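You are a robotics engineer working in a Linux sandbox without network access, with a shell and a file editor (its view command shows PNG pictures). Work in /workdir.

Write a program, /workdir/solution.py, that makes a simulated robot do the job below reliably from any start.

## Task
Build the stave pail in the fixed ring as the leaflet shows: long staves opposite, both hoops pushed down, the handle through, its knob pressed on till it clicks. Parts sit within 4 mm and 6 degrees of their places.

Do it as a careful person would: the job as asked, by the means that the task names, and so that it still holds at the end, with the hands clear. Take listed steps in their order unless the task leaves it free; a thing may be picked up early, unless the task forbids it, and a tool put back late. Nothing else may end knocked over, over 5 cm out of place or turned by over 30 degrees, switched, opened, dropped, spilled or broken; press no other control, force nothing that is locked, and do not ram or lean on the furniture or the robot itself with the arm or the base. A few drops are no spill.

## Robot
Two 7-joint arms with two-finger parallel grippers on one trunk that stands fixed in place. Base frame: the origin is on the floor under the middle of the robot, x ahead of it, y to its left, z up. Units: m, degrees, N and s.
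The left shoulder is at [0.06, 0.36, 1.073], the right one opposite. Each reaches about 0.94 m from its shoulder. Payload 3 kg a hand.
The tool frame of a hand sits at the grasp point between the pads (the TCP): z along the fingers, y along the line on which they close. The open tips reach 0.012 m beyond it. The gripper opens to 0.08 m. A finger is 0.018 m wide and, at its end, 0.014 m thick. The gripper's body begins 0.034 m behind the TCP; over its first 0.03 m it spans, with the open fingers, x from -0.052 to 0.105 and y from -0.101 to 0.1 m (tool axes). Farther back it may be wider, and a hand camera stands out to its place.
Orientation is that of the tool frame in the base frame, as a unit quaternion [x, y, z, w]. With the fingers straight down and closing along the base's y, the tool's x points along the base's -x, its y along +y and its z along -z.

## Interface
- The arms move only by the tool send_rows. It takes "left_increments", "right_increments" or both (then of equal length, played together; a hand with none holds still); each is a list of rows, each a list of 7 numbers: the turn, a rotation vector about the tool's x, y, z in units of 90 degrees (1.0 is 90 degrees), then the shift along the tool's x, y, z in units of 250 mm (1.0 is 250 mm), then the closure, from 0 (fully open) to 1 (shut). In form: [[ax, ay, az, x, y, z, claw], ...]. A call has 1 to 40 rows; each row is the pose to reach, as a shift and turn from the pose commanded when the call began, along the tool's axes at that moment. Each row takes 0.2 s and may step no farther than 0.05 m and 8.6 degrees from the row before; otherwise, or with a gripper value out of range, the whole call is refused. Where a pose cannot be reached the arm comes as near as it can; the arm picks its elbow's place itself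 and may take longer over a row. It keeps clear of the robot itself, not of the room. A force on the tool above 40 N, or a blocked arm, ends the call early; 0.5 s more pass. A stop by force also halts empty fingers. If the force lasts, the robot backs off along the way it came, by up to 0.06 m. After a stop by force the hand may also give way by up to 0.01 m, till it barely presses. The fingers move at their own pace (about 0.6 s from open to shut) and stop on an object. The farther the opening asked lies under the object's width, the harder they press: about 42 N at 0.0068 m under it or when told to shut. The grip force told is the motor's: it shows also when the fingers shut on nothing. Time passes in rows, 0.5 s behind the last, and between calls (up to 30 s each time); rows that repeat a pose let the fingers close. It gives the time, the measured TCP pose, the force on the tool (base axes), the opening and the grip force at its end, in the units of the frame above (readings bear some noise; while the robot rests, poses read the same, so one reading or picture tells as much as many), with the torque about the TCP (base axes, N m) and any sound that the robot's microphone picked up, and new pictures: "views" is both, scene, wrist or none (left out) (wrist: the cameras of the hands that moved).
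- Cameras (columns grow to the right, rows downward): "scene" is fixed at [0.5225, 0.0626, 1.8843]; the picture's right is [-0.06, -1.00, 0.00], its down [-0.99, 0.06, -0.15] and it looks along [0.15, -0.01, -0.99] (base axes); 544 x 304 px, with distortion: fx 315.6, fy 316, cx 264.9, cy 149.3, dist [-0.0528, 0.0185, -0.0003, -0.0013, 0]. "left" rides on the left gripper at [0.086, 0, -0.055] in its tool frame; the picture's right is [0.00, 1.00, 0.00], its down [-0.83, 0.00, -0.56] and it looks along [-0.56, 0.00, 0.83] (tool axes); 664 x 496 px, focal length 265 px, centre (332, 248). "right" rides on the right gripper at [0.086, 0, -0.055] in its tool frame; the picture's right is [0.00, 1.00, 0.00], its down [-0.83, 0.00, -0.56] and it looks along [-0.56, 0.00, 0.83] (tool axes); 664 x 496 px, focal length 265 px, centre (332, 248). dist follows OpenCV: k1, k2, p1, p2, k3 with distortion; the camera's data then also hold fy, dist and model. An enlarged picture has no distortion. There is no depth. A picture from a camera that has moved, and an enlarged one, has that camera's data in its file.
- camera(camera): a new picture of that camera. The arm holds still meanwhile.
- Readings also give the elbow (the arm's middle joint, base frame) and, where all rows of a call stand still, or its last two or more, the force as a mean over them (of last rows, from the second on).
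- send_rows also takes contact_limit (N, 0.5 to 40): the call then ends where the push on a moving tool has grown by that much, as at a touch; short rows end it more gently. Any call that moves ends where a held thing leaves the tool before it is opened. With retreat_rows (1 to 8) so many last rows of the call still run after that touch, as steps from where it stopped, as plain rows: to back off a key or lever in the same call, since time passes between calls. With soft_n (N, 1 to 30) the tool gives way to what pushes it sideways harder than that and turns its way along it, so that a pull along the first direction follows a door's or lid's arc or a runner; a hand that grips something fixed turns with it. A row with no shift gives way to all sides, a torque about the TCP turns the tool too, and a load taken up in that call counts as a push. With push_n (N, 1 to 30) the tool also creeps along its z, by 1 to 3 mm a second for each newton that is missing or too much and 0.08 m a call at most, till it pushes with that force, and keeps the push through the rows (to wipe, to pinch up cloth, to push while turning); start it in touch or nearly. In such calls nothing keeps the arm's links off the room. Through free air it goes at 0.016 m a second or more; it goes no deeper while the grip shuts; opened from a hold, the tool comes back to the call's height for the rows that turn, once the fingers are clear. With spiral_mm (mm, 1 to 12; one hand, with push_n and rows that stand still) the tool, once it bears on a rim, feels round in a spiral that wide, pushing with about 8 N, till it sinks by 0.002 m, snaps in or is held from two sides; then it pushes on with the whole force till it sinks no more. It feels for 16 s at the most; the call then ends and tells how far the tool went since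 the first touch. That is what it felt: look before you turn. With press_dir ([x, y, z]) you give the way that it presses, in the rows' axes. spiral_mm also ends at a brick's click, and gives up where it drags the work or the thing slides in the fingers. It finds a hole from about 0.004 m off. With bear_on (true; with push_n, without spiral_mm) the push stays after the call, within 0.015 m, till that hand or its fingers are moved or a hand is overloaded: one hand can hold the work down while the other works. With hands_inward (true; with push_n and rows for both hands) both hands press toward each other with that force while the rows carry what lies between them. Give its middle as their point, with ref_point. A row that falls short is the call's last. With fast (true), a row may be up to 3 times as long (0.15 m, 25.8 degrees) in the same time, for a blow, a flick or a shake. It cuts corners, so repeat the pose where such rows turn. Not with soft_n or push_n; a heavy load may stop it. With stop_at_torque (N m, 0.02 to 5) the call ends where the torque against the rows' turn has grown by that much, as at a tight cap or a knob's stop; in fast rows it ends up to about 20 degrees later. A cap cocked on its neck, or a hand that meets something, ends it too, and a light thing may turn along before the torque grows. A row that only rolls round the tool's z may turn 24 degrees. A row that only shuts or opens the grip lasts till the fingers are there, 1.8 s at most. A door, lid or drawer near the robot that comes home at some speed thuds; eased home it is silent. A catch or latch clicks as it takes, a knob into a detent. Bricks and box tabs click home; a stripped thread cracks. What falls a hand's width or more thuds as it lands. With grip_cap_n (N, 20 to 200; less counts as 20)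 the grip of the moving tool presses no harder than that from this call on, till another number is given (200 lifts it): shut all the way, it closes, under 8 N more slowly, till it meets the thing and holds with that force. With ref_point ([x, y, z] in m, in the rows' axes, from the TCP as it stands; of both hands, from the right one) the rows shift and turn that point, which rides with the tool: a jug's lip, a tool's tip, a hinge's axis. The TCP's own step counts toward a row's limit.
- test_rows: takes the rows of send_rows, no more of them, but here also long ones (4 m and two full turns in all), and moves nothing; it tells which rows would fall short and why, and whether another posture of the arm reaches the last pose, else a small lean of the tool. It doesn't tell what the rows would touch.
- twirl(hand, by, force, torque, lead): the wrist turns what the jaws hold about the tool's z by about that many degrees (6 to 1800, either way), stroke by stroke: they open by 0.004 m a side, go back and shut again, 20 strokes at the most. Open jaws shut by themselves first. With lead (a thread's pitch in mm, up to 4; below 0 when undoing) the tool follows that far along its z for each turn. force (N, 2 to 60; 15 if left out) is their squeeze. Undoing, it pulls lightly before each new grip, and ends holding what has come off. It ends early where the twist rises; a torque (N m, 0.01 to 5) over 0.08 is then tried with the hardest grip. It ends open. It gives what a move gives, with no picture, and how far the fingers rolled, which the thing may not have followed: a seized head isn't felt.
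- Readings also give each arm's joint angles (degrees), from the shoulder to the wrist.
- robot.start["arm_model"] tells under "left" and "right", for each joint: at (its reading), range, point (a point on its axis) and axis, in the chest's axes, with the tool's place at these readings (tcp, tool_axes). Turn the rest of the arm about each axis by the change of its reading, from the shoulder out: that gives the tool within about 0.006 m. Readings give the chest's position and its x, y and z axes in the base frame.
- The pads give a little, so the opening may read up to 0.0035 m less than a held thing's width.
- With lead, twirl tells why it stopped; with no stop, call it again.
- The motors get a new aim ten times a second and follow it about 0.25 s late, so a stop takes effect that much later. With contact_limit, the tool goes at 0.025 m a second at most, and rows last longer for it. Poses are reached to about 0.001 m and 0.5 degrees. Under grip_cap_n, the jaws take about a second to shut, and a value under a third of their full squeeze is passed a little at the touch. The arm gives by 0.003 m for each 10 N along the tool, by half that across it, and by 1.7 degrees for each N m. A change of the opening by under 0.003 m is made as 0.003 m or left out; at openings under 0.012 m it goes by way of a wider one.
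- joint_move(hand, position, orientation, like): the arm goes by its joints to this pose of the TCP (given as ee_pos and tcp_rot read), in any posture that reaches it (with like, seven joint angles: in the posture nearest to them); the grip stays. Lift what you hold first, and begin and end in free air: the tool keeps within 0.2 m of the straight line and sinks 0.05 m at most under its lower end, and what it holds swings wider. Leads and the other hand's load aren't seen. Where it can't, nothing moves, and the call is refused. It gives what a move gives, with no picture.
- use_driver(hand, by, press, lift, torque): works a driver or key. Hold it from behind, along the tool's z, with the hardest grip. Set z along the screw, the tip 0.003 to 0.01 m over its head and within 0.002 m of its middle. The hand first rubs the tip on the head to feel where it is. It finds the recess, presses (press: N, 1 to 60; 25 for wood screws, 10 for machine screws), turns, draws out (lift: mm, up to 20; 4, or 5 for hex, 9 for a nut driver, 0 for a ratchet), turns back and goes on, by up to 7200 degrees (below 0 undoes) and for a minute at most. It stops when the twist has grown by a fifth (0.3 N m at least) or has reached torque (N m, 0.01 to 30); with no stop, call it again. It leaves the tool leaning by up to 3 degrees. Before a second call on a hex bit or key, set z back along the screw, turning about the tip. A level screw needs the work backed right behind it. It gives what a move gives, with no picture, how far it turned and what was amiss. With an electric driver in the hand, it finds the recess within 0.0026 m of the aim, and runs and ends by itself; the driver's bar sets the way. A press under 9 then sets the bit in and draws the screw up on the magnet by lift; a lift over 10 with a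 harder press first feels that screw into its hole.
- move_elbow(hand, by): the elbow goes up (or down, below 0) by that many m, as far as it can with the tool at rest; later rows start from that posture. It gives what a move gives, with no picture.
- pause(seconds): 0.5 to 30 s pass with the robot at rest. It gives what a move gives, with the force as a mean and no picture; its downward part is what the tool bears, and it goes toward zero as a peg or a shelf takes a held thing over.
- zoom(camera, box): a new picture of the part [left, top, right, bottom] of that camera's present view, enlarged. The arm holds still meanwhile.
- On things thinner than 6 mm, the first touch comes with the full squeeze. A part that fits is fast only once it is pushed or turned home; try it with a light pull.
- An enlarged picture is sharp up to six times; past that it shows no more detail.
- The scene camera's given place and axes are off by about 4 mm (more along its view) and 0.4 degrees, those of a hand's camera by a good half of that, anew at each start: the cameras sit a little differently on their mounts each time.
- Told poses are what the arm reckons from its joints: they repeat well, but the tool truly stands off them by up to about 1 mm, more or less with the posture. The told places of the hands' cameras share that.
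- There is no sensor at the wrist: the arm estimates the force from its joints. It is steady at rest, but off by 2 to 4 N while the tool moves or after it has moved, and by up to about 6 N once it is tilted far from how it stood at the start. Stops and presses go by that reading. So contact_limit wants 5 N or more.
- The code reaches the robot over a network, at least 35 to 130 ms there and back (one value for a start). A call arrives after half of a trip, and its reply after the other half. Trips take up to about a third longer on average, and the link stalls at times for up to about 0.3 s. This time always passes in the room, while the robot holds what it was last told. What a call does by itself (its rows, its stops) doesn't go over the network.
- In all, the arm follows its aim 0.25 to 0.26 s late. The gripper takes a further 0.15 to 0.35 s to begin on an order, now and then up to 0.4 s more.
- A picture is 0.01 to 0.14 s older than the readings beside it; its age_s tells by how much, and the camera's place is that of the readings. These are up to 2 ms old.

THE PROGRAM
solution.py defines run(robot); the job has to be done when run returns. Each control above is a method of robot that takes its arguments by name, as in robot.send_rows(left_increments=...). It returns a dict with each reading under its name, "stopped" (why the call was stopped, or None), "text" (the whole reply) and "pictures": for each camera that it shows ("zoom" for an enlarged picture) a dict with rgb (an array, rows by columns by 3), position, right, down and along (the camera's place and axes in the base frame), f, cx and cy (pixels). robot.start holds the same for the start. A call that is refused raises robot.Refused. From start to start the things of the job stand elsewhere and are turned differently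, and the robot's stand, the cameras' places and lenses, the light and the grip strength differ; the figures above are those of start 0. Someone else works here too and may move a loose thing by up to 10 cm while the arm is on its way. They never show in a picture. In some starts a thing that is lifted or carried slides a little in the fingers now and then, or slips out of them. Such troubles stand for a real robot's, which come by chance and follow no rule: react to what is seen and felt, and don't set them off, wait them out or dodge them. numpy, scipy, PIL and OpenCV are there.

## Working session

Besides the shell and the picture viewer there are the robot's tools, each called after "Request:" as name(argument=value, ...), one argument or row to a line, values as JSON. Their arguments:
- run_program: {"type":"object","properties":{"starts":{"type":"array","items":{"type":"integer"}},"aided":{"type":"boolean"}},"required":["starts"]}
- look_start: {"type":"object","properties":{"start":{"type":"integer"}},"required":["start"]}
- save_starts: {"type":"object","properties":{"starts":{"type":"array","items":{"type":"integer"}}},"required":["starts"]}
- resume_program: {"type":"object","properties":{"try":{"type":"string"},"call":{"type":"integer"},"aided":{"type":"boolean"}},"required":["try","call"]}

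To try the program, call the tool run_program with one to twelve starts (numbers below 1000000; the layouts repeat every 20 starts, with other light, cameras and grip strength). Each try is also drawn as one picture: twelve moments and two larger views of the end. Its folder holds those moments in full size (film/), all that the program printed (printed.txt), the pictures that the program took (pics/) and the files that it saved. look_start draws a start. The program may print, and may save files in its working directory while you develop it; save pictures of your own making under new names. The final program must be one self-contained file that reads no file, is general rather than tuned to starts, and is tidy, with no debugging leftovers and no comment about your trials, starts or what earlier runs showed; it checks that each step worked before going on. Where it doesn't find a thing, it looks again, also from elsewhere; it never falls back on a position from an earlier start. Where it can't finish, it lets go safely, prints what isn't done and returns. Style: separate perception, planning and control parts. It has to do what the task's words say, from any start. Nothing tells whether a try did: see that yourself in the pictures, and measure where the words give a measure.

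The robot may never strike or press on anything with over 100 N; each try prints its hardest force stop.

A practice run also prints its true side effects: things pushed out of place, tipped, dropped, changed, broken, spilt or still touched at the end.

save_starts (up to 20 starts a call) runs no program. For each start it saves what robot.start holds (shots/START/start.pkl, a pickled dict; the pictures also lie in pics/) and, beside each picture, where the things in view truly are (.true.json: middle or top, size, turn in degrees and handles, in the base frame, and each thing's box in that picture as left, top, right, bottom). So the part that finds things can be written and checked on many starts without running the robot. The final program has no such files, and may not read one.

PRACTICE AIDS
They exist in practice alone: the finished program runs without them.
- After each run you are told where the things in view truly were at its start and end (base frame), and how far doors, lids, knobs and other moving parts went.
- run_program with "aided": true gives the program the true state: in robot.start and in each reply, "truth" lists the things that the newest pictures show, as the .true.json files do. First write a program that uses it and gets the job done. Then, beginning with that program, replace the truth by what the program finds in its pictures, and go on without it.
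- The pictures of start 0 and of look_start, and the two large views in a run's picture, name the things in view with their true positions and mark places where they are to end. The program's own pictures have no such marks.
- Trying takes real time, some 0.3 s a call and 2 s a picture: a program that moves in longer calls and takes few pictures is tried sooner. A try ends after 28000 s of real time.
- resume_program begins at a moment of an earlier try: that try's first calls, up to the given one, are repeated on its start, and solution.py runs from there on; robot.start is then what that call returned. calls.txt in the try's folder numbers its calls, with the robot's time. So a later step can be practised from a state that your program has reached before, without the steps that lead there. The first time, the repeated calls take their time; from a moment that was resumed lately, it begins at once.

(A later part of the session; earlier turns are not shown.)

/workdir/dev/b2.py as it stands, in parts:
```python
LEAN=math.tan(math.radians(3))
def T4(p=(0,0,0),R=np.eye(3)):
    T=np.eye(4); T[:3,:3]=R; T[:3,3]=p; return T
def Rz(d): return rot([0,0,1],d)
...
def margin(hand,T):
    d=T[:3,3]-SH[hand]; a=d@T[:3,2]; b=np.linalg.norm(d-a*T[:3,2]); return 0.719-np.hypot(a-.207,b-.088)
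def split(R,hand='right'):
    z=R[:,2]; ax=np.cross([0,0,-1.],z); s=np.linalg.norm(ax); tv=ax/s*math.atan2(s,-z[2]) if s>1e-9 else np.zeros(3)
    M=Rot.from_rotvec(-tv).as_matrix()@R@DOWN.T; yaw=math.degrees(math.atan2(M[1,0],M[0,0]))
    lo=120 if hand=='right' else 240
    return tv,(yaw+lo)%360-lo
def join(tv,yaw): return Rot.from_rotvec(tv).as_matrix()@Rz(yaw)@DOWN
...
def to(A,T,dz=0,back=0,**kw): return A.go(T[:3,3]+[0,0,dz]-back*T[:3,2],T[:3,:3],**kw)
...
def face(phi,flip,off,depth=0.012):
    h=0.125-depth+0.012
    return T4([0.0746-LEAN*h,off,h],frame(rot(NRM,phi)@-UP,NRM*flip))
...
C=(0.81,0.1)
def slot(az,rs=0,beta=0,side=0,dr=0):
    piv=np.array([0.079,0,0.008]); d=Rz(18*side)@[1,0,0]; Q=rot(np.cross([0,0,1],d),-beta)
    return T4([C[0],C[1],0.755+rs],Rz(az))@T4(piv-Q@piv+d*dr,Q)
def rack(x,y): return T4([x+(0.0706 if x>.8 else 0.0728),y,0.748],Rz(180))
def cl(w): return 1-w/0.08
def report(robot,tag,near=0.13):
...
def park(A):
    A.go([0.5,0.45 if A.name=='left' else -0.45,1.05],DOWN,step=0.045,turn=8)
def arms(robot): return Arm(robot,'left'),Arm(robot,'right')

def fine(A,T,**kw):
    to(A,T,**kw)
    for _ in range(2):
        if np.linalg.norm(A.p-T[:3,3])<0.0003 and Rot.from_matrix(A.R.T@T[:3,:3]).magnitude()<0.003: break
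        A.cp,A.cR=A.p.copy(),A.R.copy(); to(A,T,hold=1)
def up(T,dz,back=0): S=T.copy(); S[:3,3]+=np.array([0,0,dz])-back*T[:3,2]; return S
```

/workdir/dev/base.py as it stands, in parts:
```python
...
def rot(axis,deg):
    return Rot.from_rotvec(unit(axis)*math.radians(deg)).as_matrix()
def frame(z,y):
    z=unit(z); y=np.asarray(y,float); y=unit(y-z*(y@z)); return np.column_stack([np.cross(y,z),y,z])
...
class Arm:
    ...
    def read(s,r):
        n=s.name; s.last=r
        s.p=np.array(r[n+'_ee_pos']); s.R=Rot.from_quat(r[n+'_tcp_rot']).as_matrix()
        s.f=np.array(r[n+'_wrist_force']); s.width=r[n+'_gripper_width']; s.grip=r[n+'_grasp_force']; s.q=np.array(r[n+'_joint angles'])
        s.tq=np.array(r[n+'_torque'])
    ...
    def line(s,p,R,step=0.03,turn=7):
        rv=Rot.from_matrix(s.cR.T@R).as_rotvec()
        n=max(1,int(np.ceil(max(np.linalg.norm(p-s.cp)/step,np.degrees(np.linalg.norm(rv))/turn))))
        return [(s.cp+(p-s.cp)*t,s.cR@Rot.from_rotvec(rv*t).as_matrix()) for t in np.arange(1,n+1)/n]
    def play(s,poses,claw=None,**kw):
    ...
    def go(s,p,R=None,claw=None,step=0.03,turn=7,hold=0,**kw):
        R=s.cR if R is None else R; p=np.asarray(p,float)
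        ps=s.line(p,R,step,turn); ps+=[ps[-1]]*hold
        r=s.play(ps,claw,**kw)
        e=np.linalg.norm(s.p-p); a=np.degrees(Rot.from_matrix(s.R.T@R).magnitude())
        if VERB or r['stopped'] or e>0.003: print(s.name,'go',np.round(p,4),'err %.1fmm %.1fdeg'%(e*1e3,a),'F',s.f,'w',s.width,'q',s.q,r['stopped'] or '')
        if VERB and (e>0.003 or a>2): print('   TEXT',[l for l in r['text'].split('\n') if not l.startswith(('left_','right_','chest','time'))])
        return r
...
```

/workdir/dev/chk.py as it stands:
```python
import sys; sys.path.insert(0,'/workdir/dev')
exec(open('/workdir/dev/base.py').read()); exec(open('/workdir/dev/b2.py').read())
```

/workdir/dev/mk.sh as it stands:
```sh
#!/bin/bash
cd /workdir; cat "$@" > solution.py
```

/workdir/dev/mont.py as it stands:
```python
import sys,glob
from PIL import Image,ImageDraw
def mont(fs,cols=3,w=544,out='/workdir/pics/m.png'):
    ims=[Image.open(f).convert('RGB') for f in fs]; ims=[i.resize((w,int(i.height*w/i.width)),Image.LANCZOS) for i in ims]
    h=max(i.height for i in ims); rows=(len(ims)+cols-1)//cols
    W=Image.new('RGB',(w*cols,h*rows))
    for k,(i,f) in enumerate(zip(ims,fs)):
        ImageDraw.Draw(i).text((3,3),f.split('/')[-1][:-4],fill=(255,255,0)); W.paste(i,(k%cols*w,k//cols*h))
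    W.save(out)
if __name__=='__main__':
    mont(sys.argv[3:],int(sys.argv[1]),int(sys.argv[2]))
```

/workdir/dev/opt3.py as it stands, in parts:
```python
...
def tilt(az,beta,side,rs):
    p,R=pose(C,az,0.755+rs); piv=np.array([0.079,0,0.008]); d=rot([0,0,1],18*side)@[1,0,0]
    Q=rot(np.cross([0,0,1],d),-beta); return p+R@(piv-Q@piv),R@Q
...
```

View /workdir/pics/m.png

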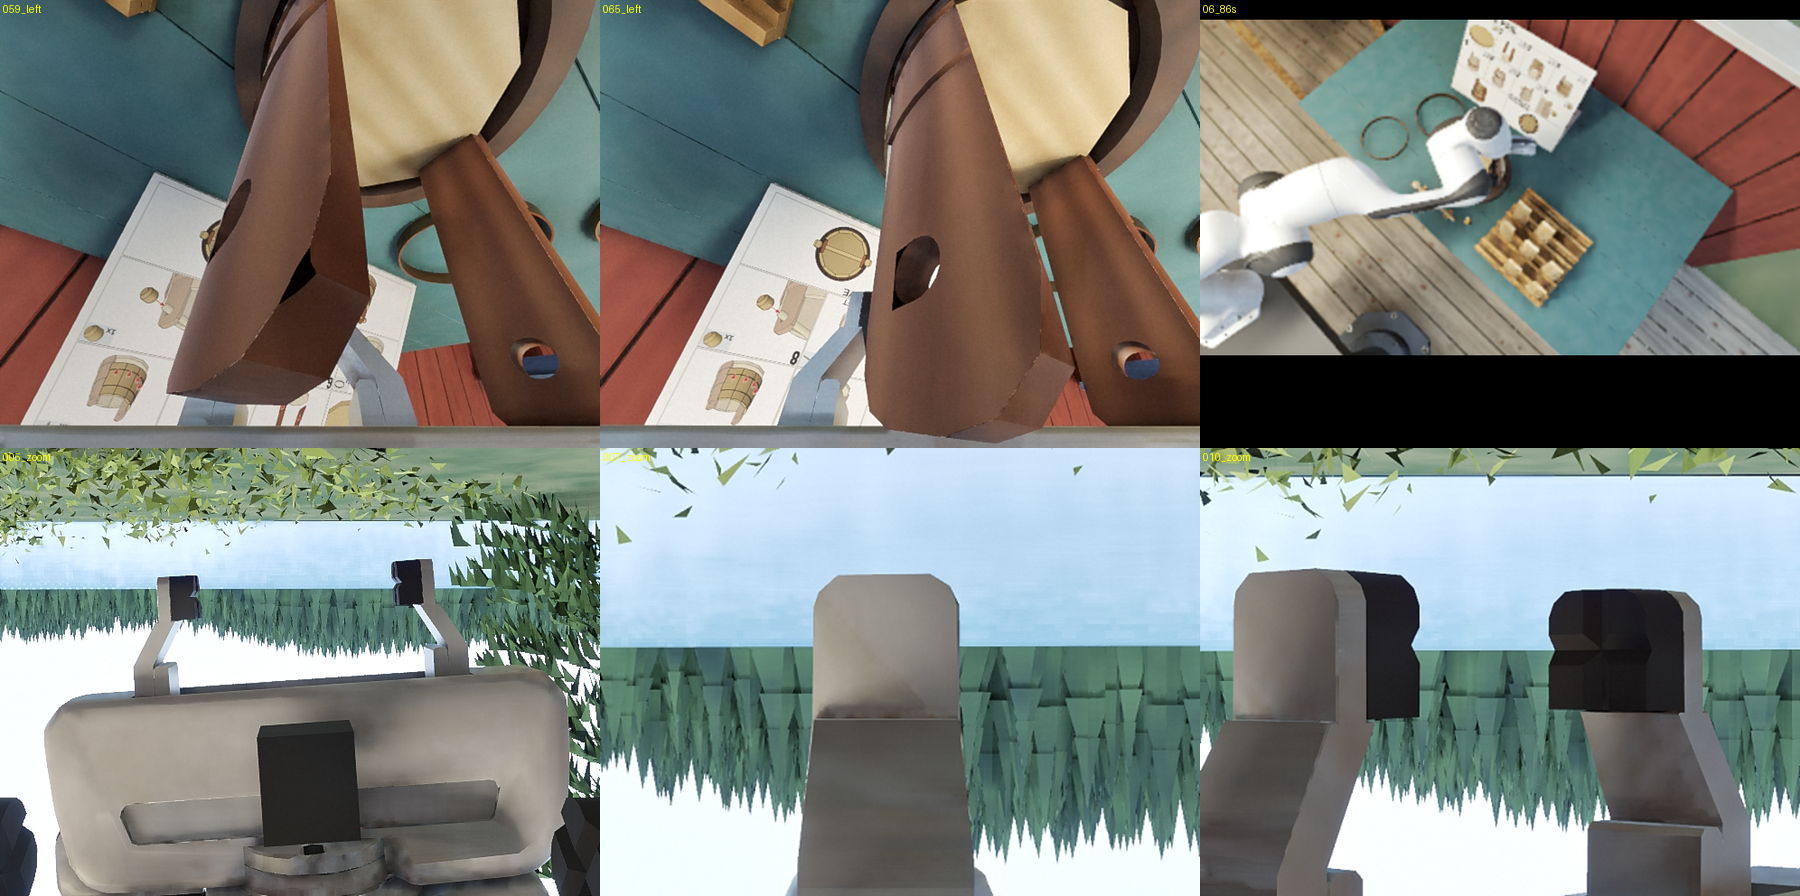

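```bash
cd /workdir/dev; cat > b3.py <<'E'
from scipy.optimize import least_squares
S18,C18=math.sin(math.radians(18)),math.cos(math.radians(18))
def r_out(h): return 0.0841-LEAN*h-0.0023*(h>0.0275)-0.0023*(h>0.0915)
def r_in(h): return np.where(h<0.012,0.0753,0.0698-LEAN*h)
def stave_cloud(H):
    P=[]
    for h in np.r_[np.arange(0,H-.002,0.005),H]:
        w=np.interp(h,[0,0.177,0.186,0.19],[1,1,0.8,0.45]); ri=float(r_in(h))
        for a in np.radians(np.linspace(-17.8,17.8,7 if h==H or h==0 else 3))*w:
            P+=[[ri,ri*np.tan(a),h],[r_out(h)*np.cos(a),r_out(h)*np.sin(a),h]]
    return np.array(P)
CLOUD={0.125:stave_cloud(0.125),0.19:stave_cloud(0.19)}
def ap(T,P): return P@T[:3,:3].T+T[:3,3]
def inv_ap(T,P): return (P-T[:3,3])@T[:3,:3]
def combine(D):
    D=np.array(D); return np.linalg.norm(np.maximum(D,0),axis=0)+np.minimum(D.max(0),0)
def stave_dist(P,H):
    x,y,h=P.T; hc=np.clip(h,0,H)
    return combine([np.maximum(r_in(hc)-x,np.hypot(x,y)-r_out(hc)),np.abs(y)*C18-x*S18+0.00025,np.maximum(h-H,-h)])
def box(Q,lo,hi):
    lo=np.array(lo);hi=np.array(hi); return combine((np.abs(Q-(lo+hi)/2)-(hi-lo)/2).T)
def hand_parts(Q,w):
    S=Q.copy(); S[:,1]=np.abs(S[:,1])
    B=S.copy(); B[:,0]=np.abs(B[:,0])-0.22*np.clip(-0.034-B[:,2],0,0.06)*np.clip(1.25-B[:,1]/0.09,0,1)
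    return np.array([box(B,(-1,-.102,-.11),(.019,.102,-.034)),box(Q,(-.052,-.019,-.085),(-.02,.019,-.046)),box(Q,(.072,-.014,-.086),(.11,.014,-.05)),box(Q,(.02,-.006,-.1),(.08,.006,-.068)),
       box(S,(-.009,w/2,-.008),(.009,w/2+.014,.012)),box(S,(-.0105,w/2,-.018),(.0105,w/2+.02,-.008)),box(S,(-.011,w/2,-.034),(.011,w/2+.026,-.018)),box(Q,(-.044,-.044,-.3),(.044,.044,-.1))])
def hand_dist(T,w,P): return hand_parts(inv_ap(T,P),w).min(0)
def cloud(standing): return np.concatenate([ap(T,CLOUD[H]) for T,H in standing])
def held_gaps(S,H,standing):
    own=ap(S,CLOUD[H]); return np.concatenate([stave_dist(inv_ap(S,cloud(standing)),H)]+[stave_dist(inv_ap(T,own),h) for T,h in standing])
FOOT=np.array([0.079,0,0.008])
def displaced(S0,x,dz):
    Q=Rot.from_rotvec([x[2],x[3],0]).as_matrix()
    return S0@T4(FOOT-Q@FOOT+[x[0],x[1],dz],Q)
def ladder(hand,S0,x0,dz0,G,H,w,standing,top):
    obst=cloud(standing); out=[displaced(S0,x0,dz0)]; x=np.array(x0,float); log=[]
    for dz in np.r_[np.arange(dz0+.008,0.035,.008),np.arange(0.04,top+.001,0.015)]:
        want=np.interp(dz,[0.012,0.03,0.06],[0.0002,0.002,0.005]); free=np.interp(dz,[0.016,0.03],[3,0.03]); prev=x
        def res(x):
            S=displaced(S0,x,dz); T=S@G
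            return np.r_[np.maximum(0.008-hand_dist(T,w,obst),0)*.3,np.maximum(want-held_gaps(S,H,standing),0)*.5,10*max(0.004-margin(hand,T),0),
                         (x-prev)*[.15,.15,.015,.015],(x[:2]-x0[:2])*free,x[2:]*.003]
        x=least_squares(res,x,x_scale=[1,1,8,8],diff_step=None,max_nfev=25).x
        S=displaced(S0,x,dz); out.append(S); T=S@G
        log.append('dz%3.0f d(%.1f %.1f) tilt(%.1f %.1f) hand %.1f stave %.1f m %.1f'%(dz*1e3,x[0]*1e3,x[1]*1e3,np.degrees(x[2]),np.degrees(x[3]),hand_dist(T,w,obst).min()*1e3,held_gaps(S,H,standing).min()*1e3,margin(hand,T)*1e3))
    return out,log
def release(hand,S0,flip,dz,standing,kt=1.0,x0=(0,0,0,0)):
    obst=cloud(standing); obst=obst[obst[:,2]>0.85]
    def unpack(v): return np.array([0.0008,0,v[0],v[1]]),face(np.degrees(v[2]),flip,v[3])
    def res(v):
        x,G=unpack(v); S=displaced(S0,x,dz); T=S@G; g=held_gaps(S,0.125,standing)
        return np.r_[max(0.007-hand_dist(T,0.016,obst).min(),0),3*max(0.0002-g.min(),0),10*max(0.004-margin(hand,T),0),v*np.array([.03*kt,.02*kt,.004,.1])]
    best=min((least_squares(res,[0,b,p,0],x_scale=[8,8,8,1],bounds=([-.3,-.3,-.6,-.012],[.3,.3,.6,.012])) for b in (0,-.15) for p in (-.3,0,.3)),key=lambda r:r.cost)
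    x,G=unpack(best.x); S=displaced(S0,x,dz); T=S@G; hp=hand_parts(inv_ap(T,obst),0.016).min(1)
    return x,G,'tilt(%.1f %.1f) phi %.1f off %.1f hand %.1f(p%d) stave %.1f m %.1f yaw %.0f'%(*np.degrees(best.x[:3]),best.x[3]*1e3,hp.min()*1e3,hp.argmin(),held_gaps(S,.125,standing).min()*1e3,margin(hand,T)*1e3,split(T[:3,:3],hand)[1])
E
echo "exec(open('/workdir/dev/b3.py').read())" >> chk.py
time python3 - <<'E'
exec(open('/workdir/dev/chk.py').read())
st=[(slot(90),.19),(slot(-90),.19)]
for az in (-54,-18,54,18,234,126,198,162):
    for hand in ('left','right'):
      if hand=='right' and abs(az)<90: continue
      for flip in (1,-1):
        for dz in (0.004,0.009):
            x,G,s=release(hand,slot(az),flip,dz,st); print(az,hand,flip,dz,s,'rack m%.0f'%(1e3*margin(hand,rack(.649,-.09)@G)))
    st.append((slot(az),.125))
E
```

```text
-54 left 1 0.004 tilt(-0.6 -11.9) phi 0.3 off 0.7 hand -3.6(p0) stave -1.5 m 16.4 yaw -144 rack m53
-54 left 1 0.009 tilt(-0.5 -11.5) phi -6.5 off -4.7 hand -6.1(p1) stave -1.5 m 4.5 yaw -145 rack m41
-54 left -1 0.004 tilt(-2.0 -8.8) phi 6.5 off 2.1 hand -0.4(p0) stave -0.1 m 9.5 yaw 37 rack m66
-54 left -1 0.009 tilt(-1.2 -6.8) phi 8.9 off 8.2 hand 2.0(p0) stave -0.6 m 4.0 yaw 37 rack m67
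-18 left 1 0.004 tilt(-2.3 -9.1) phi -0.3 off 0.4 hand 7.0(p1) stave 0.1 m 4.0 yaw -108 rack m52
-18 left 1 0.009 tilt(-2.3 -9.0) phi -0.3 off 0.3 hand 7.0(p1) stave 0.1 m 4.0 yaw -108 rack m52
-18 left -1 0.004 tilt(-1.9 -9.1) phi -1.2 off -5.8 hand 4.5(p2) stave -0.2 m 4.0 yaw 72 rack m54
-18 left -1 0.009 tilt(-2.3 -9.1) phi 2.6 off -3.7 hand 5.9(p3) stave 0.1 m 4.0 yaw 72 rack m61
54 left 1 0.004 tilt(1.0 -4.0) phi -3.6 off -5.2 hand 2.5(p0) stave 0.2 m 4.0 yaw -36 rack m48
54 left 1 0.009 tilt(0.3 -1.8) phi -5.6 off -11.3 hand 6.0(p0) stave 0.2 m 4.0 yaw -36 rack m47
54 left -1 0.004 tilt(2.8 4.2) phi -11.9 off -1.6 hand -3.7(p0) stave 0.3 m 8.3 yaw -216 rack m27
54 left -1 0.009 tilt(0.1 -12.5) phi 4.5 off 4.0 hand -3.5(p1) stave -1.7 m 4.0 yaw -215 rack m61
18 left 1 0.004 tilt(0.0 -1.4) phi -17.7 off -0.3 hand 5.3(p0) stave -0.1 m 4.0 yaw -73 rack m12
18 left 1 0.009 tilt(0.0 -1.2) phi -17.6 off 0.9 hand 6.8(p0) stave 0.0 m 4.0 yaw -73 rack m11
18 left -1 0.004 tilt(-0.1 -1.0) phi -18.5 off 0.2 hand 3.5(p1) stave -0.1 m 4.0 yaw 107 rack m10
18 left -1 0.009 tilt(-0.0 -0.7) phi -19.1 off 1.2 hand 4.7(p1) stave 0.3 m 4.0 yaw 107 rack m8
234 left 1 0.004 tilt(0.3 0.0) phi 5.4 off -3.1 hand 7.0(p0) stave 0.7 m 51.5 yaw -216 rack m67
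234 left 1 0.009 tilt(0.3 0.0) phi 4.8 off -3.0 hand 7.0(p0) stave 0.7 m 49.1 yaw -216 rack m65
234 left -1 0.004 tilt(2.1 1.6) phi 21.7 off -3.3 hand 6.7(p1) stave 0.4 m 111.1 yaw -36 rack m97
234 left -1 0.009 tilt(1.8 1.2) phi 20.3 off -2.3 hand 6.7(p1) stave 0.5 m 105.2 yaw -36 rack m94
234 right 1 0.004 tilt(0.3 1.6) phi 10.2 off -1.4 hand 9.2(p0) stave 0.7 m 4.0 yaw 144 rack m128
234 right 1 0.009 tilt(0.3 1.6) phi 10.2 off -1.4 hand 9.4(p0) stave 0.7 m 4.0 yaw 144 rack m128
234 right -1 0.004 tilt(3.2 8.6) phi -6.9 off -2.8 hand 5.1(p1) stave 0.1 m 22.9 yaw -36 rack m154
234 right -1 0.009 tilt(1.8 3.7) phi 17.1 off -2.7 hand 6.7(p1) stave 0.4 m 26.4 yaw -36 rack m115
126 left 1 0.004 tilt(-2.1 1.6) phi -21.7 off 3.3 hand 6.7(p1) stave 0.4 m 117.7 yaw 36 rack m0
126 left 1 0.009 tilt(-1.8 1.2) phi -20.3 off 2.3 hand 6.7(p1) stave 0.5 m 112.6 yaw 36 rack m4
126 left -1 0.004 tilt(-0.3 0.0) phi -5.4 off 3.1 hand 7.0(p0) stave 0.7 m 74.5 yaw -144 rack m39
126 left -1 0.009 tilt(-0.3 0.0) phi -4.8 off 3.0 hand 7.0(p0) stave 0.7 m 72.9 yaw -144 rack m41
126 right 1 0.004 tilt(-2.2 4.7) phi -19.6 off 1.9 hand 6.5(p1) stave 0.3 m 6.1 yaw 36 rack m171
126 right 1 0.009 tilt(-0.7 1.2) phi -21.8 off 4.2 hand 6.9(p1) stave 0.6 m 7.3 yaw 36 rack m174
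126 right -1 0.004 tilt(-0.6 1.3) phi -21.3 off 2.7 hand 7.0(p0) stave 0.6 m 4.0 yaw 216 rack m173
126 right -1 0.009 tilt(-0.6 1.1) phi -20.9 off 3.4 hand 7.0(p0) stave 0.6 m 4.0 yaw 216 rack m173
198 left 1 0.004 tilt(0.0 0.0) phi 0.0 off 0.0 hand 11.9(p4) stave 0.7 m 58.2 yaw 108 rack m53
198 left 1 0.009 tilt(0.0 0.0) phi 0.0 off 0.0 hand 11.9(p4) stave 0.7 m 58.1 yaw 108 rack m53
198 left -1 0.004 tilt(0.0 0.0) phi 0.0 off 0.0 hand 8.0(p1) stave 0.7 m 58.2 yaw -72 rack m53
198 left -1 0.009 tilt(0.0 0.0) phi 0.0 off 0.0 hand 9.0(p1) stave 0.7 m 58.1 yaw -72 rack m53
198 right 1 0.004 tilt(-0.2 2.4) phi -8.5 off 1.1 hand 10.6(p4) stave 0.7 m 4.0 yaw 108 rack m157
198 right 1 0.009 tilt(-0.2 2.4) phi -8.5 off 1.1 hand 11.3(p4) stave 0.7 m 4.0 yaw 108 rack m157
198 right -1 0.004 tilt(-0.2 2.4) phi -8.5 off 1.1 hand 10.6(p4) stave 0.7 m 4.0 yaw -72 rack m157
198 right -1 0.009 tilt(-0.2 2.4) phi -8.5 off 1.1 hand 11.3(p4) stave 0.7 m 4.0 yaw -72 rack m157
162 left 1 0.004 tilt(0.0 0.0) phi 0.0 off 0.0 hand 8.0(p1) stave 0.7 m 70.7 yaw 72 rack m53
162 left 1 0.009 tilt(0.0 0.0) phi 0.0 off 0.0 hand 9.0(p1) stave 0.7 m 70.5 yaw 72 rack m53
162 left -1 0.004 tilt(0.0 0.0) phi 0.0 off 0.0 hand 11.9(p4) stave 0.7 m 70.7 yaw -108 rack m53
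162 left -1 0.009 tilt(0.0 0.0) phi 0.0 off 0.0 hand 11.9(p4) stave 0.7 m 70.5 yaw -108 rack m53
162 right 1 0.004 tilt(-0.4 0.7) phi -12.7 off 1.9 hand 9.6(p4) stave 0.5 m 4.0 yaw 72 rack m163
162 right 1 0.009 tilt(-0.4 0.7) phi -12.8 off 1.9 hand 10.7(p4) stave 0.5 m 4.0 yaw 72 rack m163
162 right -1 0.004 tilt(-0.4 0.7) phi -12.7 off 1.9 hand 9.6(p4) stave 0.5 m 4.0 yaw -108 rack m163
162 right -1 0.009 tilt(-0.4 0.7) phi -12.8 off 1.9 hand 10.7(p4) stave 0.5 m 4.0 yaw -108 rack m163
real	0m43.400s
user	0m39.690s
sys	0m0.147s
```

```bash
cd /workdir/dev; cat >> b3.py <<'E'
def nudge(hand,S0,R0,standing,w=0.024,depth=0.007,short=0.002):
    obst=cloud(standing); obst=obst[obst[:,2]>0.85]; own=ap(S0,CLOUD[0.125]); own=own[own[:,2]>0.85]
    side=-np.sign(R0[:,1]@S0[:3,0])
    def pose(v):
        R=Rot.from_rotvec(v[:3]).as_matrix()@R0
        tips=np.array([[x,side*w/2,0.012] for x in (-.009,.009)])@R.T
        h=0.125-depth; tip=ap(S0,np.array([float(r_in(h))-short,v[3],h]))
        return T4(tip-tips.mean(0)-S0[:3,0]*abs((tips[0]-tips[1])@S0[:3,0])/2,R)
    def res(v):
        T=pose(v); return np.r_[max(0.007-hand_dist(T,w,obst).min(),0),10*max(0.003-margin(hand,T),0),v*[.004,.004,.004,.1]]
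    b=min((least_squares(res,[0,0,y,0],x_scale=[8,8,8,1],bounds=([-.4,-.4,-.45,-.012],[.4,.4,.45,.012])) for y in (-.3,0,.3)),key=lambda r:r.cost)
    T=pose(b.x); hp=hand_parts(inv_ap(T,obst),w).min(1)
    return T,'rot %s off %.1f hand %.1f(p%d) m %.1f own %.1f'%(np.round(np.degrees(b.x[:3]),1),b.x[3]*1e3,hp.min()*1e3,hp.argmin(),margin(hand,T)*1e3,hand_dist(T,w,own).min()*1e3)
E
time python3 - <<'E'
exec(open('/workdir/dev/chk.py').read())
st=[(slot(90),.19),(slot(-90),.19)]
for az,flip in ((-54,-1),(-18,-1),(-18,1)):
    x,G,s=release('left',slot(az),flip,0.009,st); print(az,s)
    T=displaced(slot(az),x,.009)@G
    for short in (0.004,0.002,0):
        N,s=nudge('left',slot(az),T[:3,:3],st,short=short); print(short,s,np.round((N[:3,3]-T[:3,3])*1e3,1))
    print('\n'.join(ladder('left',slot(az),x,.009,G,.125,.016,st,0.21)[1]))
    if az==-54: st.append((slot(az),.125))
E
```

```text
-54 tilt(-1.2 -6.8) phi 8.9 off 8.2 hand 2.0(p0) stave -0.6 m 4.0 yaw 37
0.004 rot [-10.2   1.7   8.7] off 7.8 hand 6.8(p0) m 3.0 own 4.4 [ 5.5 -9.5  1.2]
0.002 rot [-11.2   1.4   4.2] off 7.4 hand 6.5(p0) m 3.0 own 2.5 [  6.  -12.1   1.4]
0 rot [-11.6   1.2   7.9] off 7.9 hand 6.7(p3) m 3.0 own 0.6 [  7.7 -12.4   1.4]
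dz 17 d(1.0 0.3) tilt(-1.3 -7.0) hand 1.3 stave -0.2 m 4.0
dz 25 d(1.5 1.4) tilt(-1.0 -7.0) hand 3.0 stave 0.5 m 4.0
dz 33 d(3.5 5.5) tilt(0.9 -6.7) hand 6.0 stave 1.9 m 4.0
dz 40 d(6.3 8.4) tilt(1.9 -7.0) hand 6.8 stave 2.6 m 4.0
dz 55 d(5.7 10.1) tilt(1.7 -7.3) hand 7.6 stave 4.2 m 4.0
dz 70 d(5.2 10.2) tilt(1.6 -7.6) hand 20.4 stave 4.9 m 4.0
dz 85 d(4.8 10.0) tilt(1.6 -7.7) hand 32.5 stave 5.0 m 4.0
dz100 d(4.5 9.5) tilt(1.8 -7.8) hand 38.3 stave 5.1 m 4.0
dz115 d(4.1 9.0) tilt(2.0 -8.0) hand 47.8 stave 5.4 m 4.0
dz130 d(3.7 8.4) tilt(2.3 -8.2) hand 58.4 stave 5.5 m 4.0
dz145 d(3.3 7.9) tilt(2.5 -8.4) hand 70.4 stave 5.8 m 4.0
dz160 d(2.8 7.4) tilt(2.8 -8.7) hand 83.2 stave 6.3 m 4.0
dz175 d(2.4 6.9) tilt(3.1 -9.0) hand 96.5 stave 7.3 m 4.0
dz190 d(2.0 6.4) tilt(3.4 -9.4) hand 110.1 stave 13.2 m 4.0
dz205 d(1.5 5.9) tilt(3.8 -9.8) hand 123.9 stave 18.5 m 4.0
-18 tilt(-2.3 -9.1) phi 2.6 off -3.7 hand 5.9(p3) stave 0.1 m 4.0 yaw 72
0.004 rot [-1.7 -4.9  0.2] off 0.0 hand 11.1(p2) m 3.0 own 4.4 [15.8 -6.   2.2]
0.002 rot [-1.9 -5.5  0.2] off 0.0 hand 11.6(p2) m 3.0 own 2.5 [17.6 -6.6  2.2]
0 rot [-2.1 -6.1  0.3] off 0.0 hand 11.9(p4) m 3.0 own 0.6 [19.3 -7.2  2.3]
dz 17 d(0.8 0.1) tilt(-2.3 -9.1) hand 6.3 stave 0.2 m 4.0
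dz 25 d(1.1 0.6) tilt(-2.8 -9.1) hand 5.7 stave 1.2 m 4.0
dz 33 d(1.1 1.5) tilt(-3.0 -9.2) hand 11.9 stave 2.3 m 4.0
dz 40 d(1.1 2.3) tilt(-3.0 -9.2) hand 18.5 stave 3.0 m 4.0
dz 55 d(1.2 3.8) tilt(-3.1 -9.4) hand 28.3 stave 4.5 m 4.0
dz 70 d(1.1 4.3) tilt(-3.1 -9.5) hand 34.2 stave 5.0 m 4.0
dz 85 d(0.9 4.5) tilt(-3.1 -9.7) hand 43.8 stave 5.0 m 4.0
dz100 d(0.6 4.6) tilt(-3.0 -10.0) hand 53.9 stave 5.0 m 4.0
dz115 d(0.3 4.4) tilt(-2.9 -10.3) hand 59.5 stave 6.3 m 4.0
dz130 d(-0.1 4.3) tilt(-2.8 -10.6) hand 67.7 stave 9.6 m 4.0
dz145 d(-0.5 4.1) tilt(-2.7 -11.0) hand 77.9 stave 21.9 m 4.0
dz160 d(-0.9 3.9) tilt(-2.6 -11.5) hand 89.2 stave 36.2 m 4.0
dz175 d(-1.4 3.8) tilt(-2.5 -11.9) hand 101.4 stave 48.3 m 4.0
dz190 d(-1.8 3.7) tilt(-2.4 -12.5) hand 114.1 stave 50.1 m 4.0
dz205 d(-2.2 3.5) tilt(-2.3 -13.0) hand 127.2 stave 53.5 m 4.0
-18 tilt(-2.3 -9.0) phi -0.3 off 0.3 hand 7.0(p1) stave 0.1 m 4.0 yaw -108
0.004 rot [-4.4 -4.  -0.9] off 1.2 hand 7.0(p1) m 3.0 own 4.5 [15.1 -7.6  2.2]
0.002 rot [-4.6 -4.6 -0.9] off 1.3 hand 7.0(p1) m 3.0 own 2.7 [16.9 -8.1  2.3]
0 rot [-4.8 -5.2 -1. ] off 1.4 hand 7.0(p1) m 3.0 own 0.8 [18.6 -8.5  2.4]
dz 17 d(0.8 0.0) tilt(-2.8 -9.0) hand 8.8 stave 0.6 m 4.0
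dz 25 d(1.0 0.5) tilt(-3.5 -9.1) hand 13.2 stave 1.2 m 4.0
dz 33 d(1.1 1.5) tilt(-3.4 -9.2) hand 16.6 stave 2.3 m 4.0
dz 40 d(1.1 2.2) tilt(-3.2 -9.2) hand 21.4 stave 3.0 m 4.0
dz 55 d(1.3 3.7) tilt(-3.2 -9.4) hand 22.4 stave 4.4 m 4.0
dz 70 d(1.2 4.3) tilt(-3.2 -9.6) hand 28.9 stave 5.0 m 4.0
dz 85 d(1.0 4.4) tilt(-3.1 -9.8) hand 39.4 stave 5.0 m 4.0
dz100 d(0.7 4.6) tilt(-3.0 -10.0) hand 51.8 stave 5.0 m 4.0
dz115 d(0.3 4.4) tilt(-2.9 -10.3) hand 62.6 stave 6.3 m 4.0
dz130 d(-0.0 4.2) tilt(-2.8 -10.6) hand 70.5 stave 9.7 m 4.0
dz145 d(-0.4 4.0) tilt(-2.7 -11.0) hand 80.2 stave 21.9 m 4.0
dz160 d(-0.9 3.9) tilt(-2.6 -11.4) hand 91.3 stave 36.2 m 4.0
dz175 d(-1.3 3.7) tilt(-2.5 -11.9) hand 103.3 stave 48.3 m 4.0
dz190 d(-1.7 3.6) tilt(-2.4 -12.4) hand 115.6 stave 50.1 m 4.0
dz205 d(-2.2 3.5) tilt(-2.3 -13.0) hand 128.3 stave 53.5 m 4.0
real	0m8.087s
user	0m7.210s
sys	0m0.120s
```

```bash
cd /workdir/dev; cat > t6.py <<'E'
VERB=False
def PR(T): return T[:3,3],T[:3,:3]
def dense(A,Ts,step=0.02):
    cp,cR=A.cp,A.cR; out=[]
    for T in Ts:
        out+=A.line(*PR(T),step,7); A.cp,A.cR=PR(T)
    A.cp,A.cR=cp,cR; return out
def pick(A,P):
    to(A,P,dz=0.16,claw=0.65,step=.045,turn=8); fine(A,up(P,.03)); to(A,P,step=0.015); to(A,P,claw=1); to(A,P,dz=0.06,step=0.015); to(A,P,dz=0.15)
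    if not .008<A.width<.012: print('LOST',A.width); raise SystemExit
def stage(A,x,y):
    G=face(0,1,0,0.016); pick(A,rack(x,y)@G); P=rack(0.6485,-0.09)@G
    to(A,P,dz=0.15); fine(A,up(P,0.04)); to(A,P,dz=0.002,step=0.005,contact_limit=7); to(A,P,dz=0.002,claw=0.65); to(A,P,dz=0.1); park(A)
def place(robot,A,src,az,flip,dz,st):
    S0=slot(az); x,G,s=release(A.name,S0,flip,dz,st); print(az,s)
    Ss,_=ladder(A.name,S0,x,dz,G,.125,.016,st,0.21); Ts=[S@G for S in Ss[::-1]]
    P=rack(*src)@G; pick(A,P); q=A.q; to(A,P,dz=0.22)
    A.go([0.72,0.05,1.10],Ts[0][:3,:3],step=.045,turn=8); to(A,Ts[0]); A.cp,A.cR=A.p.copy(),A.R.copy()
    A.play(dense(A,Ts[:-4])); fine(A,Ts[-5])
    r=A.play(dense(A,Ts[-4:],0.004),contact_limit=7); print(r['stopped'],'e',np.round((A.p-Ts[-1][:3,3])*1e3,1),'q7',q[6],A.q[6])
    T=T4(A.cp,A.cR)
    if x[3]<-0.05:
        N,s=nudge(A.name,S0,T[:3,:3],st); to(A,T,claw=cl(0.017),hold=2); report(robot,'open') if 0 else 0
        to(A,N,claw=cl(0.024),step=0.003,turn=2,hold=1); T=N
        to(A,T,back=0.025,step=0.008)
    else:
        to(A,T,claw=cl(0.018),hold=2); to(A,T,dz=0.003,back=0.025,step=0.008)
    to(A,T,back=0.09); A.go([0.72,0.05,1.10]); park(A); report(robot,'done')
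    st.append((S0,.125))
def run(robot):
    L,A=arms(robot); st=[(slot(90),.19),(slot(-90),.19)]
    ST=(0.6485,-0.09)
    place(robot,L,(0.649,-0.097),-54,-1,.009,st)
    stage(A,0.649,-0.18); place(robot,L,ST,-18,-1,.006,st)
    stage(A,0.649,-0.263); place(robot,L,ST,54,1,.009,st)
    stage(A,0.717,-0.097); place(robot,L,ST,18,-1,.009,st)
    place(robot,A,(0.717,-0.18),234,1,.005,st)
    stage(A,0.717,-0.263); place(robot,L,ST,126,-1,.005,st)
    place(robot,A,(0.785,-0.097),198,-1,.004,st)
    stage(A,0.785,-0.18); place(robot,L,ST,162,-1,.004,st)
E
./mk.sh dev/base.py dev/b2.py dev/b3.py dev/t6.py
```

```text
(no output)
```

Request:
resume_program(
  try="010_start1",
  call=33,
  aided=true,
)

```text
start 1: the program ran to its end; ended at 486 s after 260 calls; force stops 0; side effects: none; picture: runs/016_start1/film.png
truly, at the start (base frame, m): long stave middle [0.854, -0.263, 0.843], turned -180.0 degrees; short stave middle [0.785, -0.18, 0.81], turned -180.0 degrees; short stave middle [0.785, -0.097, 0.81], turned -180.0 degrees; short stave middle [0.717, -0.263, 0.81], turned -180.0 degrees; short stave middle [0.717, -0.18, 0.81], turned -180.0 degrees; long stave middle [0.854, -0.097, 0.843], turned -180.0 degrees; short stave middle [0.717, -0.097, 0.81], turned -180.0 degrees; short stave middle [0.649, -0.263, 0.81], turned -180.0 degrees; short stave middle [0.649, -0.18, 0.81], turned -180.0 degrees; short stave middle [0.649, -0.097, 0.81], turned -180.0 degrees; broad hoop middle [0.87, 0.335, 0.749], turned -90.0 degrees; narrow hoop middle [0.688, 0.414, 0.746], turned -86.0 degrees; pail handle middle [0.644, 0.134, 0.758], turned 0.0 degrees; handle knob middle [0.671, 0.014, 0.75], turned -19.0 degrees; pail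 bottom middle [0.81, 0.1, 0.761], turned -90.0 degrees
truly, at the end (base frame, m): long stave middle [0.811, 0.028, 0.85], turned -89.0 degrees; short stave middle [0.741, 0.125, 0.817], turned 162.0 degrees; short stave middle [0.741, 0.077, 0.817], turned -162.0 degrees; short stave middle [0.768, 0.161, 0.818], turned 126.0 degrees; short stave middle [0.768, 0.04, 0.818], turned -127.0 degrees; long stave middle [0.811, 0.172, 0.85], turned 89.0 degrees; short stave middle [0.88, 0.122, 0.817], turned 18.0 degrees; short stave middle [0.854, 0.159, 0.817], turned 53.0 degrees; short stave middle [0.88, 0.077, 0.817], turned -18.0 degrees; short stave middle [0.854, 0.04, 0.817], turned -54.0 degrees; broad hoop middle [0.87, 0.335, 0.749], turned -90.0 degrees; narrow hoop middle [0.688, 0.414, 0.746], turned -86.0 degrees; pail handle middle [0.644, 0.134, 0.758], turned 0.0 degrees; handle knob middle [0.671, 0.014, 0.75], turned -19.0 degrees
degrees)']
left go [ 0.6533 -0.0912  1.093 ] err 101.8mm 0.5deg F [-0.8  0.5  2.4] w 0.0091 q [ 44.3  65.2 -12.   26.2  -2.5 102.9 -52.6] 
None e [ 0.3 -0.2 -0.3] q7 -52.5 107.8
done l az-91 r72.0 z0.755 t0 y-92 | l az92 r72.0 z0.755 t0 y90 | s az17 r73.4 z0.755 t0 y17 | s az54 r73.0 z0.755 t0 y54 | s az-19 r73.1 z0.755 t0 y-18 | s az-55 r74.1 z0.755 t0 y-54
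234 tilt(0.3 1.6) phi 10.2 off -1.4 hand 9.3(p0) stave 0.7 m 4.0 yaw 144
None e [ 0.5  0.3 -0.8] q7 -59.9 -102.6
done l az-89 r73.0 z0.755 t0 y-89 | s az-125 r73.2 z0.755 t0 y-127 | l az92 r72.0 z0.755 t0 y90 | s az17 r73.4 z0.755 t0 y18 | s az54 r73.0 z0.755 t0 y54 | s az-18 r73.7 z0.755 t0 y-18 | s az-54 r74.4 z0.755 t0 y-54
126 tilt(-0.3 0.0) phi -5.3 off 3.1 hand 7.0(p0) stave 0.7 m 74.2 yaw -144
left go [ 0.6533 -0.0931  1.033 ] err 4.3mm 0.2deg F [1.4 0.4 1.4] w 0.0283 q [ 55.   53.  -36.3  49.1  25.1  90.1 -61.5] 
None e [ 0.4  0.5 -0.1] q7 -62.0 -136.8
done l az-89 r72.0 z0.755 t0 y-89 | s az125 r74.1 z0.755 t0 y126 | s az-125 r73.2 z0.755 t0 y-127 | l az89 r72.0 z0.755 t0 y89 | s az17 r73.4 z0.755 t0 y18 | s az53 r73.6 z0.755 t0 y53 | s az-18 r73.7 z0.755 t0 y-18 | s az-54 r74.4 z0.755 t0 y-54
198 tilt(-0.2 2.4) phi -8.5 off 1.1 hand 10.6(p4) stave 0.7 m 4.0 yaw -72
['right hand out of reach, approached as far as the arm can: row 3 (row 3: the arm is stretched; short by 0.012 m and 0.0 degrees)']
right go [ 0.7898 -0.0981  1.093 ] err 12.1mm 0.5deg F [ 0.3 -0.1  0.3] w 0.0091 q [ 12.8  60.1  18.2  24.4  -7.1  96.5 111.5] 
None e [-0.  -0.3  0.3] q7 112.0 104.9
['right hand out of reach, approached as far as the arm can: row 5 (row 5: the arm is stretched; short by 0.026 m and 0.0 degrees)']
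right go [0.72 0.05 1.1 ] err 26.4mm 0.3deg F [0.1 0.9 1.3] w 0.0182 q [ 26.8  61.9  11.6  21.8  -1.8  95.2 104. ] 
done l az-89 r72.0 z0.755 t0 y-89 | s az-162 r72.7 z0.755 t0 y-162 | s az125 r74.1 z0.755 t0 y126 | s az-125 r73.2 z0.755 t0 y-127 | l az89 r72.0 z0.755 t0 y89 | s az17 r73.4 z0.755 t0 y18 | s az53 r73.6 z0.755 t0 y53 | s az-18 r73.7 z0.755 t0 y-18 | s az-54 r74.4 z0.755 t0 y-54
162 tilt(0.0 0.0) phi 0.0 off 0.0 hand 11.9(p4) stave 0.7 m 70.7 yaw -108
None e [0.2 0.5 0.4] q7 -63.0 -100.4
done l az-89 r72.0 z0.755 t0 y-89 | s az160 r73.4 z0.755 t0 y162 | s az-162 r72.7 z0.755 t0 y-162 | s az125 r74.1 z0.755 t0 y126 | s az-125 r73.2 z0.755 t0 y-127 | l az89 r72.0 z0.755 t0 y89 | s az17 r73.4 z0.755 t0 y18 | s az53 r73.6 z0.755 t0 y53 | s az-18 r73.7 z0.755 t0 y-18 | s az-54 r74.4 z0.755 t0 y-54
```

```bash
cd /workdir; cut -c1-230 runs/016_start1/printed.txt | head -32; tail -2 runs/016_start1/calls.txt; python3 dev/mont.py 2 700 runs/016_start1/film/11*.png
```

```text
-54 tilt(-1.2 -6.8) phi 8.9 off 8.2 hand 2.0(p0) stave -0.6 m 4.0 yaw 37
None e [-0.2  1.1 -0.5] q7 -49.4 58.1
done l az-91 r72.0 z0.755 t0 y-92 | l az92 r72.0 z0.755 t0 y90 | s az-54 r73.0 z0.755 t0 y-53
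-18 tilt(-1.6 -9.1) phi 0.2 off -3.4 hand 4.7(p3) stave -0.5 m 4.0 yaw 72
None e [-0.4 -0.5  0. ] q7 -49.3 88.0
done l az-91 r72.0 z0.755 t0 y-92 | l az92 r72.0 z0.755 t0 y90 | s az-18 r72.7 z0.755 t0 y-18 | s az-55 r74.1 z0.755 t0 y-54
54 tilt(0.3 -1.8) phi -5.6 off -11.3 hand 6.0(p0) stave 0.2 m 4.0 yaw -36
None e [-0.1 -0.6  2.9] q7 119.2 -24.0
done l az-91 r72.0 z0.755 t0 y-92 | l az92 r72.0 z0.755 t0 y90 | s az54 r73.0 z0.755 t0 y54 | s az-18 r72.7 z0.755 t0 y-18 | s az-55 r74.1 z0.755 t0 y-54
18 tilt(-0.0 -0.7) phi -19.1 off 1.2 hand 4.7(p1) stave 0.3 m 4.0 yaw 107
['left hand out of reach, approached as far as the arm can: row 13 (row 13: the arm is stretched; short by 0.013 m and 2.0 degrees)']
left go [ 0.6533 -0.0912  1.033 ] err 13.8mm 1.5deg F [ 0.5 -1.1  4. ] w 0.0281 q [ 44.9  60.9 -13.9  28.9  -1.4 104.8 -52.6] 
['left hand out of reach, approached as far as the arm can: row 2 (row 2: the arm is stretched; short by 0.01 m and 0.0 degrees)']
left go [ 0.6533 -0.0912  1.023 ] err 39.9mm 0.5deg F [ 0.8 -1.5  1.2] w 0.0091 q [ 44.2  66.2 -12.   25.5  -2.4 102.6 -52.5] 
['left hand out of reach, approached as far as the arm can: row 1 (row 1: the arm is stretched; short by 0.019 m and 0.0 degrees)']
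left go [ 0.6533 -0.0912  1.093 ] err 101.8mm 0.5deg F [-0.8  0.5  2.4] w 0.0091 q [ 44.3  65.2 -12.   26.2  -2.5 102.9 -52.6] 
None e [ 0.3 -0.2 -0.3] q7 -52.5 107.8
done l az-91 r72.0 z0.755 t0 y-92 | l az92 r72.0 z0.755 t0 y90 | s az17 r73.4 z0.755 t0 y17 | s az54 r73.0 z0.755 t0 y54 | s az-19 r73.1 z0.755 t0 y-18 | s az-55 r74.1 z0.755 t0 y-54
234 tilt(0.3 1.6) phi 10.2 off -1.4 hand 9.3(p0) stave 0.7 m 4.0 yaw 144
None e [ 0.5  0.3 -0.8] q7 -59.9 -102.6
done l az-89 r73.0 z0.755 t0 y-89 | s az-125 r73.2 z0.755 t0 y-127 | l az92 r72.0 z0.755 t0 y90 | s az17 r73.4 z0.755 t0 y18 | s az54 r73.0 z0.755 t0 y54 | s az-18 r73.7 z0.755 t0 y-18 | s az-54 r74.4 z0.755 t0 y-54
126 tilt(-0.3 0.0) phi -5.3 off 3.1 hand 7.0(p0) stave 0.7 m 74.2 yaw -144
left go [ 0.6533 -0.0931  1.033 ] err 4.3mm 0.2deg F [1.4 0.4 1.4] w 0.0283 q [ 55.   53.  -36.3  49.1  25.1  90.1 -61.5] 
None e [ 0.4  0.5 -0.1] q7 -62.0 -136.8
done l az-89 r72.0 z0.755 t0 y-89 | s az125 r74.1 z0.755 t0 y126 | s az-125 r73.2 z0.755 t0 y-127 | l az89 r72.0 z0.755 t0 y89 | s az17 r73.4 z0.755 t0 y18 | s az53 r73.6 z0.755 t0 y53 | s az-18 r73.7 z0.755 t0 y-18 | s az-54 r74.
198 tilt(-0.2 2.4) phi -8.5 off 1.1 hand 10.6(p4) stave 0.7 m 4.0 yaw -72
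['right hand out of reach, approached as far as the arm can: row 3 (row 3: the arm is stretched; short by 0.012 m and 0.0 degrees)']
right go [ 0.7898 -0.0981  1.093 ] err 12.1mm 0.5deg F [ 0.3 -0.1  0.3] w 0.0091 q [ 12.8  60.1  18.2  24.4  -7.1  96.5 111.5] 
None e [-0.  -0.3  0.3] q7 112.0 104.9
['right hand out of reach, approached as far as the arm can: row 5 (row 5: the arm is stretched; short by 0.026 m and 0.0 degrees)']
right go [0.72 0.05 1.1 ] err 26.4mm 0.3deg F [0.1 0.9 1.3] w 0.0182 q [ 26.8  61.9  11.6  21.8  -1.8  95.2 104. ] 
done l az-89 r72.0 z0.755 t0 y-89 | s az-162 r72.7 z0.755 t0 y-162 | s az125 r74.1 z0.755 t0 y126 | s az-125 r73.2 z0.755 t0 y-127 | l az89 r72.0 z0.755 t0 y89 | s az17 r73.4 z0.755 t0 y18 | s az53 r73.6 z0.755 t0 y53 | s az-18 r7
292 485.6 s send_rows
293 485.6 s camera
```

```bash
cd /workdir/dev; cat > t7.py <<'E'
VERB=False
def snd(r): return [l for l in r['text'].split('\n') if not l.startswith(('left','right','chest','time'))]
def hoopgrip(r,phi,flip,z):
    return T4([r,0,z],frame(rot([1,0,0],phi)@[0,0,-1.],[flip,0,0]))
def run(robot):
    L,A=arms(robot); tr={t['name']:t for t in robot.start['truth']}
    for name,r,h in (('broad hoop',0.0824,0.018),('narrow hoop',0.0769,0.012)):
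        c=tr[name]['centre']; G=hoopgrip(r,0,-1,0.014); P=T4([c[0],c[1],0.74],Rz(180))@G
        to(L,P,dz=0.15,claw=0.6,step=.045,turn=8); fine(L,up(P,.03)); to(L,P,step=0.015); to(L,P,claw=1); print(L.width,L.grip,L.q)
        to(L,P,dz=0.05,step=0.015); L.go([P[0,3]-.03,P[1,3],1.0])
        S=T4([C[0],C[1],0.88],Rz(180))@G
        to(L,S,dz=0.11); report(robot,'above') if 0 else print([(t['centre'],t['tilt']) for t in robot.camera(camera='left')['truth'] if t['name']==name])
        fine(L,up(S,.08)); to(L,S,dz=0.02,step=0.015); r=to(L,S,step=0.005,contact_limit=6)
        r=to(L,S,claw=cl(0.012),hold=4); print(snd(r)); to(L,S,dz=0.12); park(L); report(robot,name)
E
./mk.sh dev/base.py dev/b2.py dev/b3.py dev/t7.py
```

```text
(no output)
```

Request:
resume_program(
  try="016_start1",
  call=293,
  aided=true,
)

```text
start 1: the program ran to its end; ended at 543 s after 38 calls; force stops 0; side effects: none; picture: runs/017_start1/film.png
truly, at the start (base frame, m): long stave middle [0.854, -0.263, 0.843], turned -180.0 degrees; short stave middle [0.785, -0.18, 0.81], turned -180.0 degrees; short stave middle [0.785, -0.097, 0.81], turned -180.0 degrees; short stave middle [0.717, -0.263, 0.81], turned -180.0 degrees; short stave middle [0.717, -0.18, 0.81], turned -180.0 degrees; long stave middle [0.854, -0.097, 0.843], turned -180.0 degrees; short stave middle [0.717, -0.097, 0.81], turned -180.0 degrees; short stave middle [0.649, -0.263, 0.81], turned -180.0 degrees; short stave middle [0.649, -0.18, 0.81], turned -180.0 degrees; short stave middle [0.649, -0.097, 0.81], turned -180.0 degrees; broad hoop middle [0.87, 0.335, 0.749], turned -90.0 degrees; narrow hoop middle [0.688, 0.414, 0.746], turned -86.0 degrees; pail handle middle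 [0.644, 0.134, 0.758], turned 0.0 degrees; handle knob middle [0.671, 0.014, 0.75], turned -19.0 degrees; pail bottom middle [0.81, 0.1, 0.761], turned -90.0 degrees
truly, at the end (base frame, m): long stave middle [0.811, 0.028, 0.85], turned -89.0 degrees; short stave middle [0.741, 0.124, 0.817], turned 162.0 degrees; short stave middle [0.741, 0.076, 0.817], turned -162.0 degrees; short stave middle [0.768, 0.16, 0.817], turned 125.0 degrees; short stave middle [0.768, 0.039, 0.818], turned -126.0 degrees; long stave middle [0.811, 0.172, 0.85], turned 89.0 degrees; short stave middle [0.88, 0.122, 0.817], turned 18.0 degrees; short stave middle [0.854, 0.159, 0.817], turned 54.0 degrees; short stave middle [0.88, 0.077, 0.817], turned -18.0 degrees; short stave middle [0.854, 0.04, 0.817], turned -53.0 degrees; broad hoop middle [0.81, 0.1, 0.792], turned -90.0 degrees; narrow hoop middle [0.809, 0.1, 0.853], turned -86.0 degrees; pail handle middle [0.644, 0.134, 0.758], turned 0.0 degrees; handle knob middle [0.671, 0.014, 0.75], turned -19.0 degrees
0.0029 41.8 [  21.3   61.2  -25.9   76.8   30.5   48.7 -102.9]
[([0.809, 0.1, 0.997], 0)]
['heard: thud']
broad hoop l az-89 r73.0 z0.755 t0 y-89 | s az161 r73.1 z0.755 t0 y162 | s az-161 r73.1 z0.755 t0 y-162 | s az125 r73.2 z0.755 t0 y125 | s az-125 r73.2 z0.755 t0 y-126 | l az89 r72.0 z0.755 t0 y89 | s az17 r73.4 z0.755 t0 y18 | s az53 r73.6 z0.755 t0 y54 | s az-18 r73.7 z0.755 t0 y-18 | s az-54 r74.4 z0.755 t0 y-53 | broad hoop [0.81, 0.1, 0.792] t0 [0.783, 0.801]
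0.0022 40.8 [  29.1   40.9  -31.4  120.9   44.    29.9 -125.5]
[([0.809, 0.1, 0.996], 0)]
[]
narrow hoop l az-89 r72.0 z0.755 t0 y-89 | s az161 r73.1 z0.755 t0 y162 | s az-161 r73.1 z0.755 t0 y-162 | s az125 r73.2 z0.755 t0 y125 | s az-125 r74.1 z0.755 t0 y-126 | l az89 r72.0 z0.755 t0 y89 | s az17 r73.4 z0.755 t0 y18 | s az53 r73.6 z0.755 t0 y54 | s az-18 r73.7 z0.755 t0 y-18 | s az-54 r74.4 z0.755 t0 y-53 | broad hoop [0.81, 0.1, 0.792] t0 [0.783, 0.801] | narrow hoop [0.809, 0.1, 0.853] t0 [0.847, 0.859]
```

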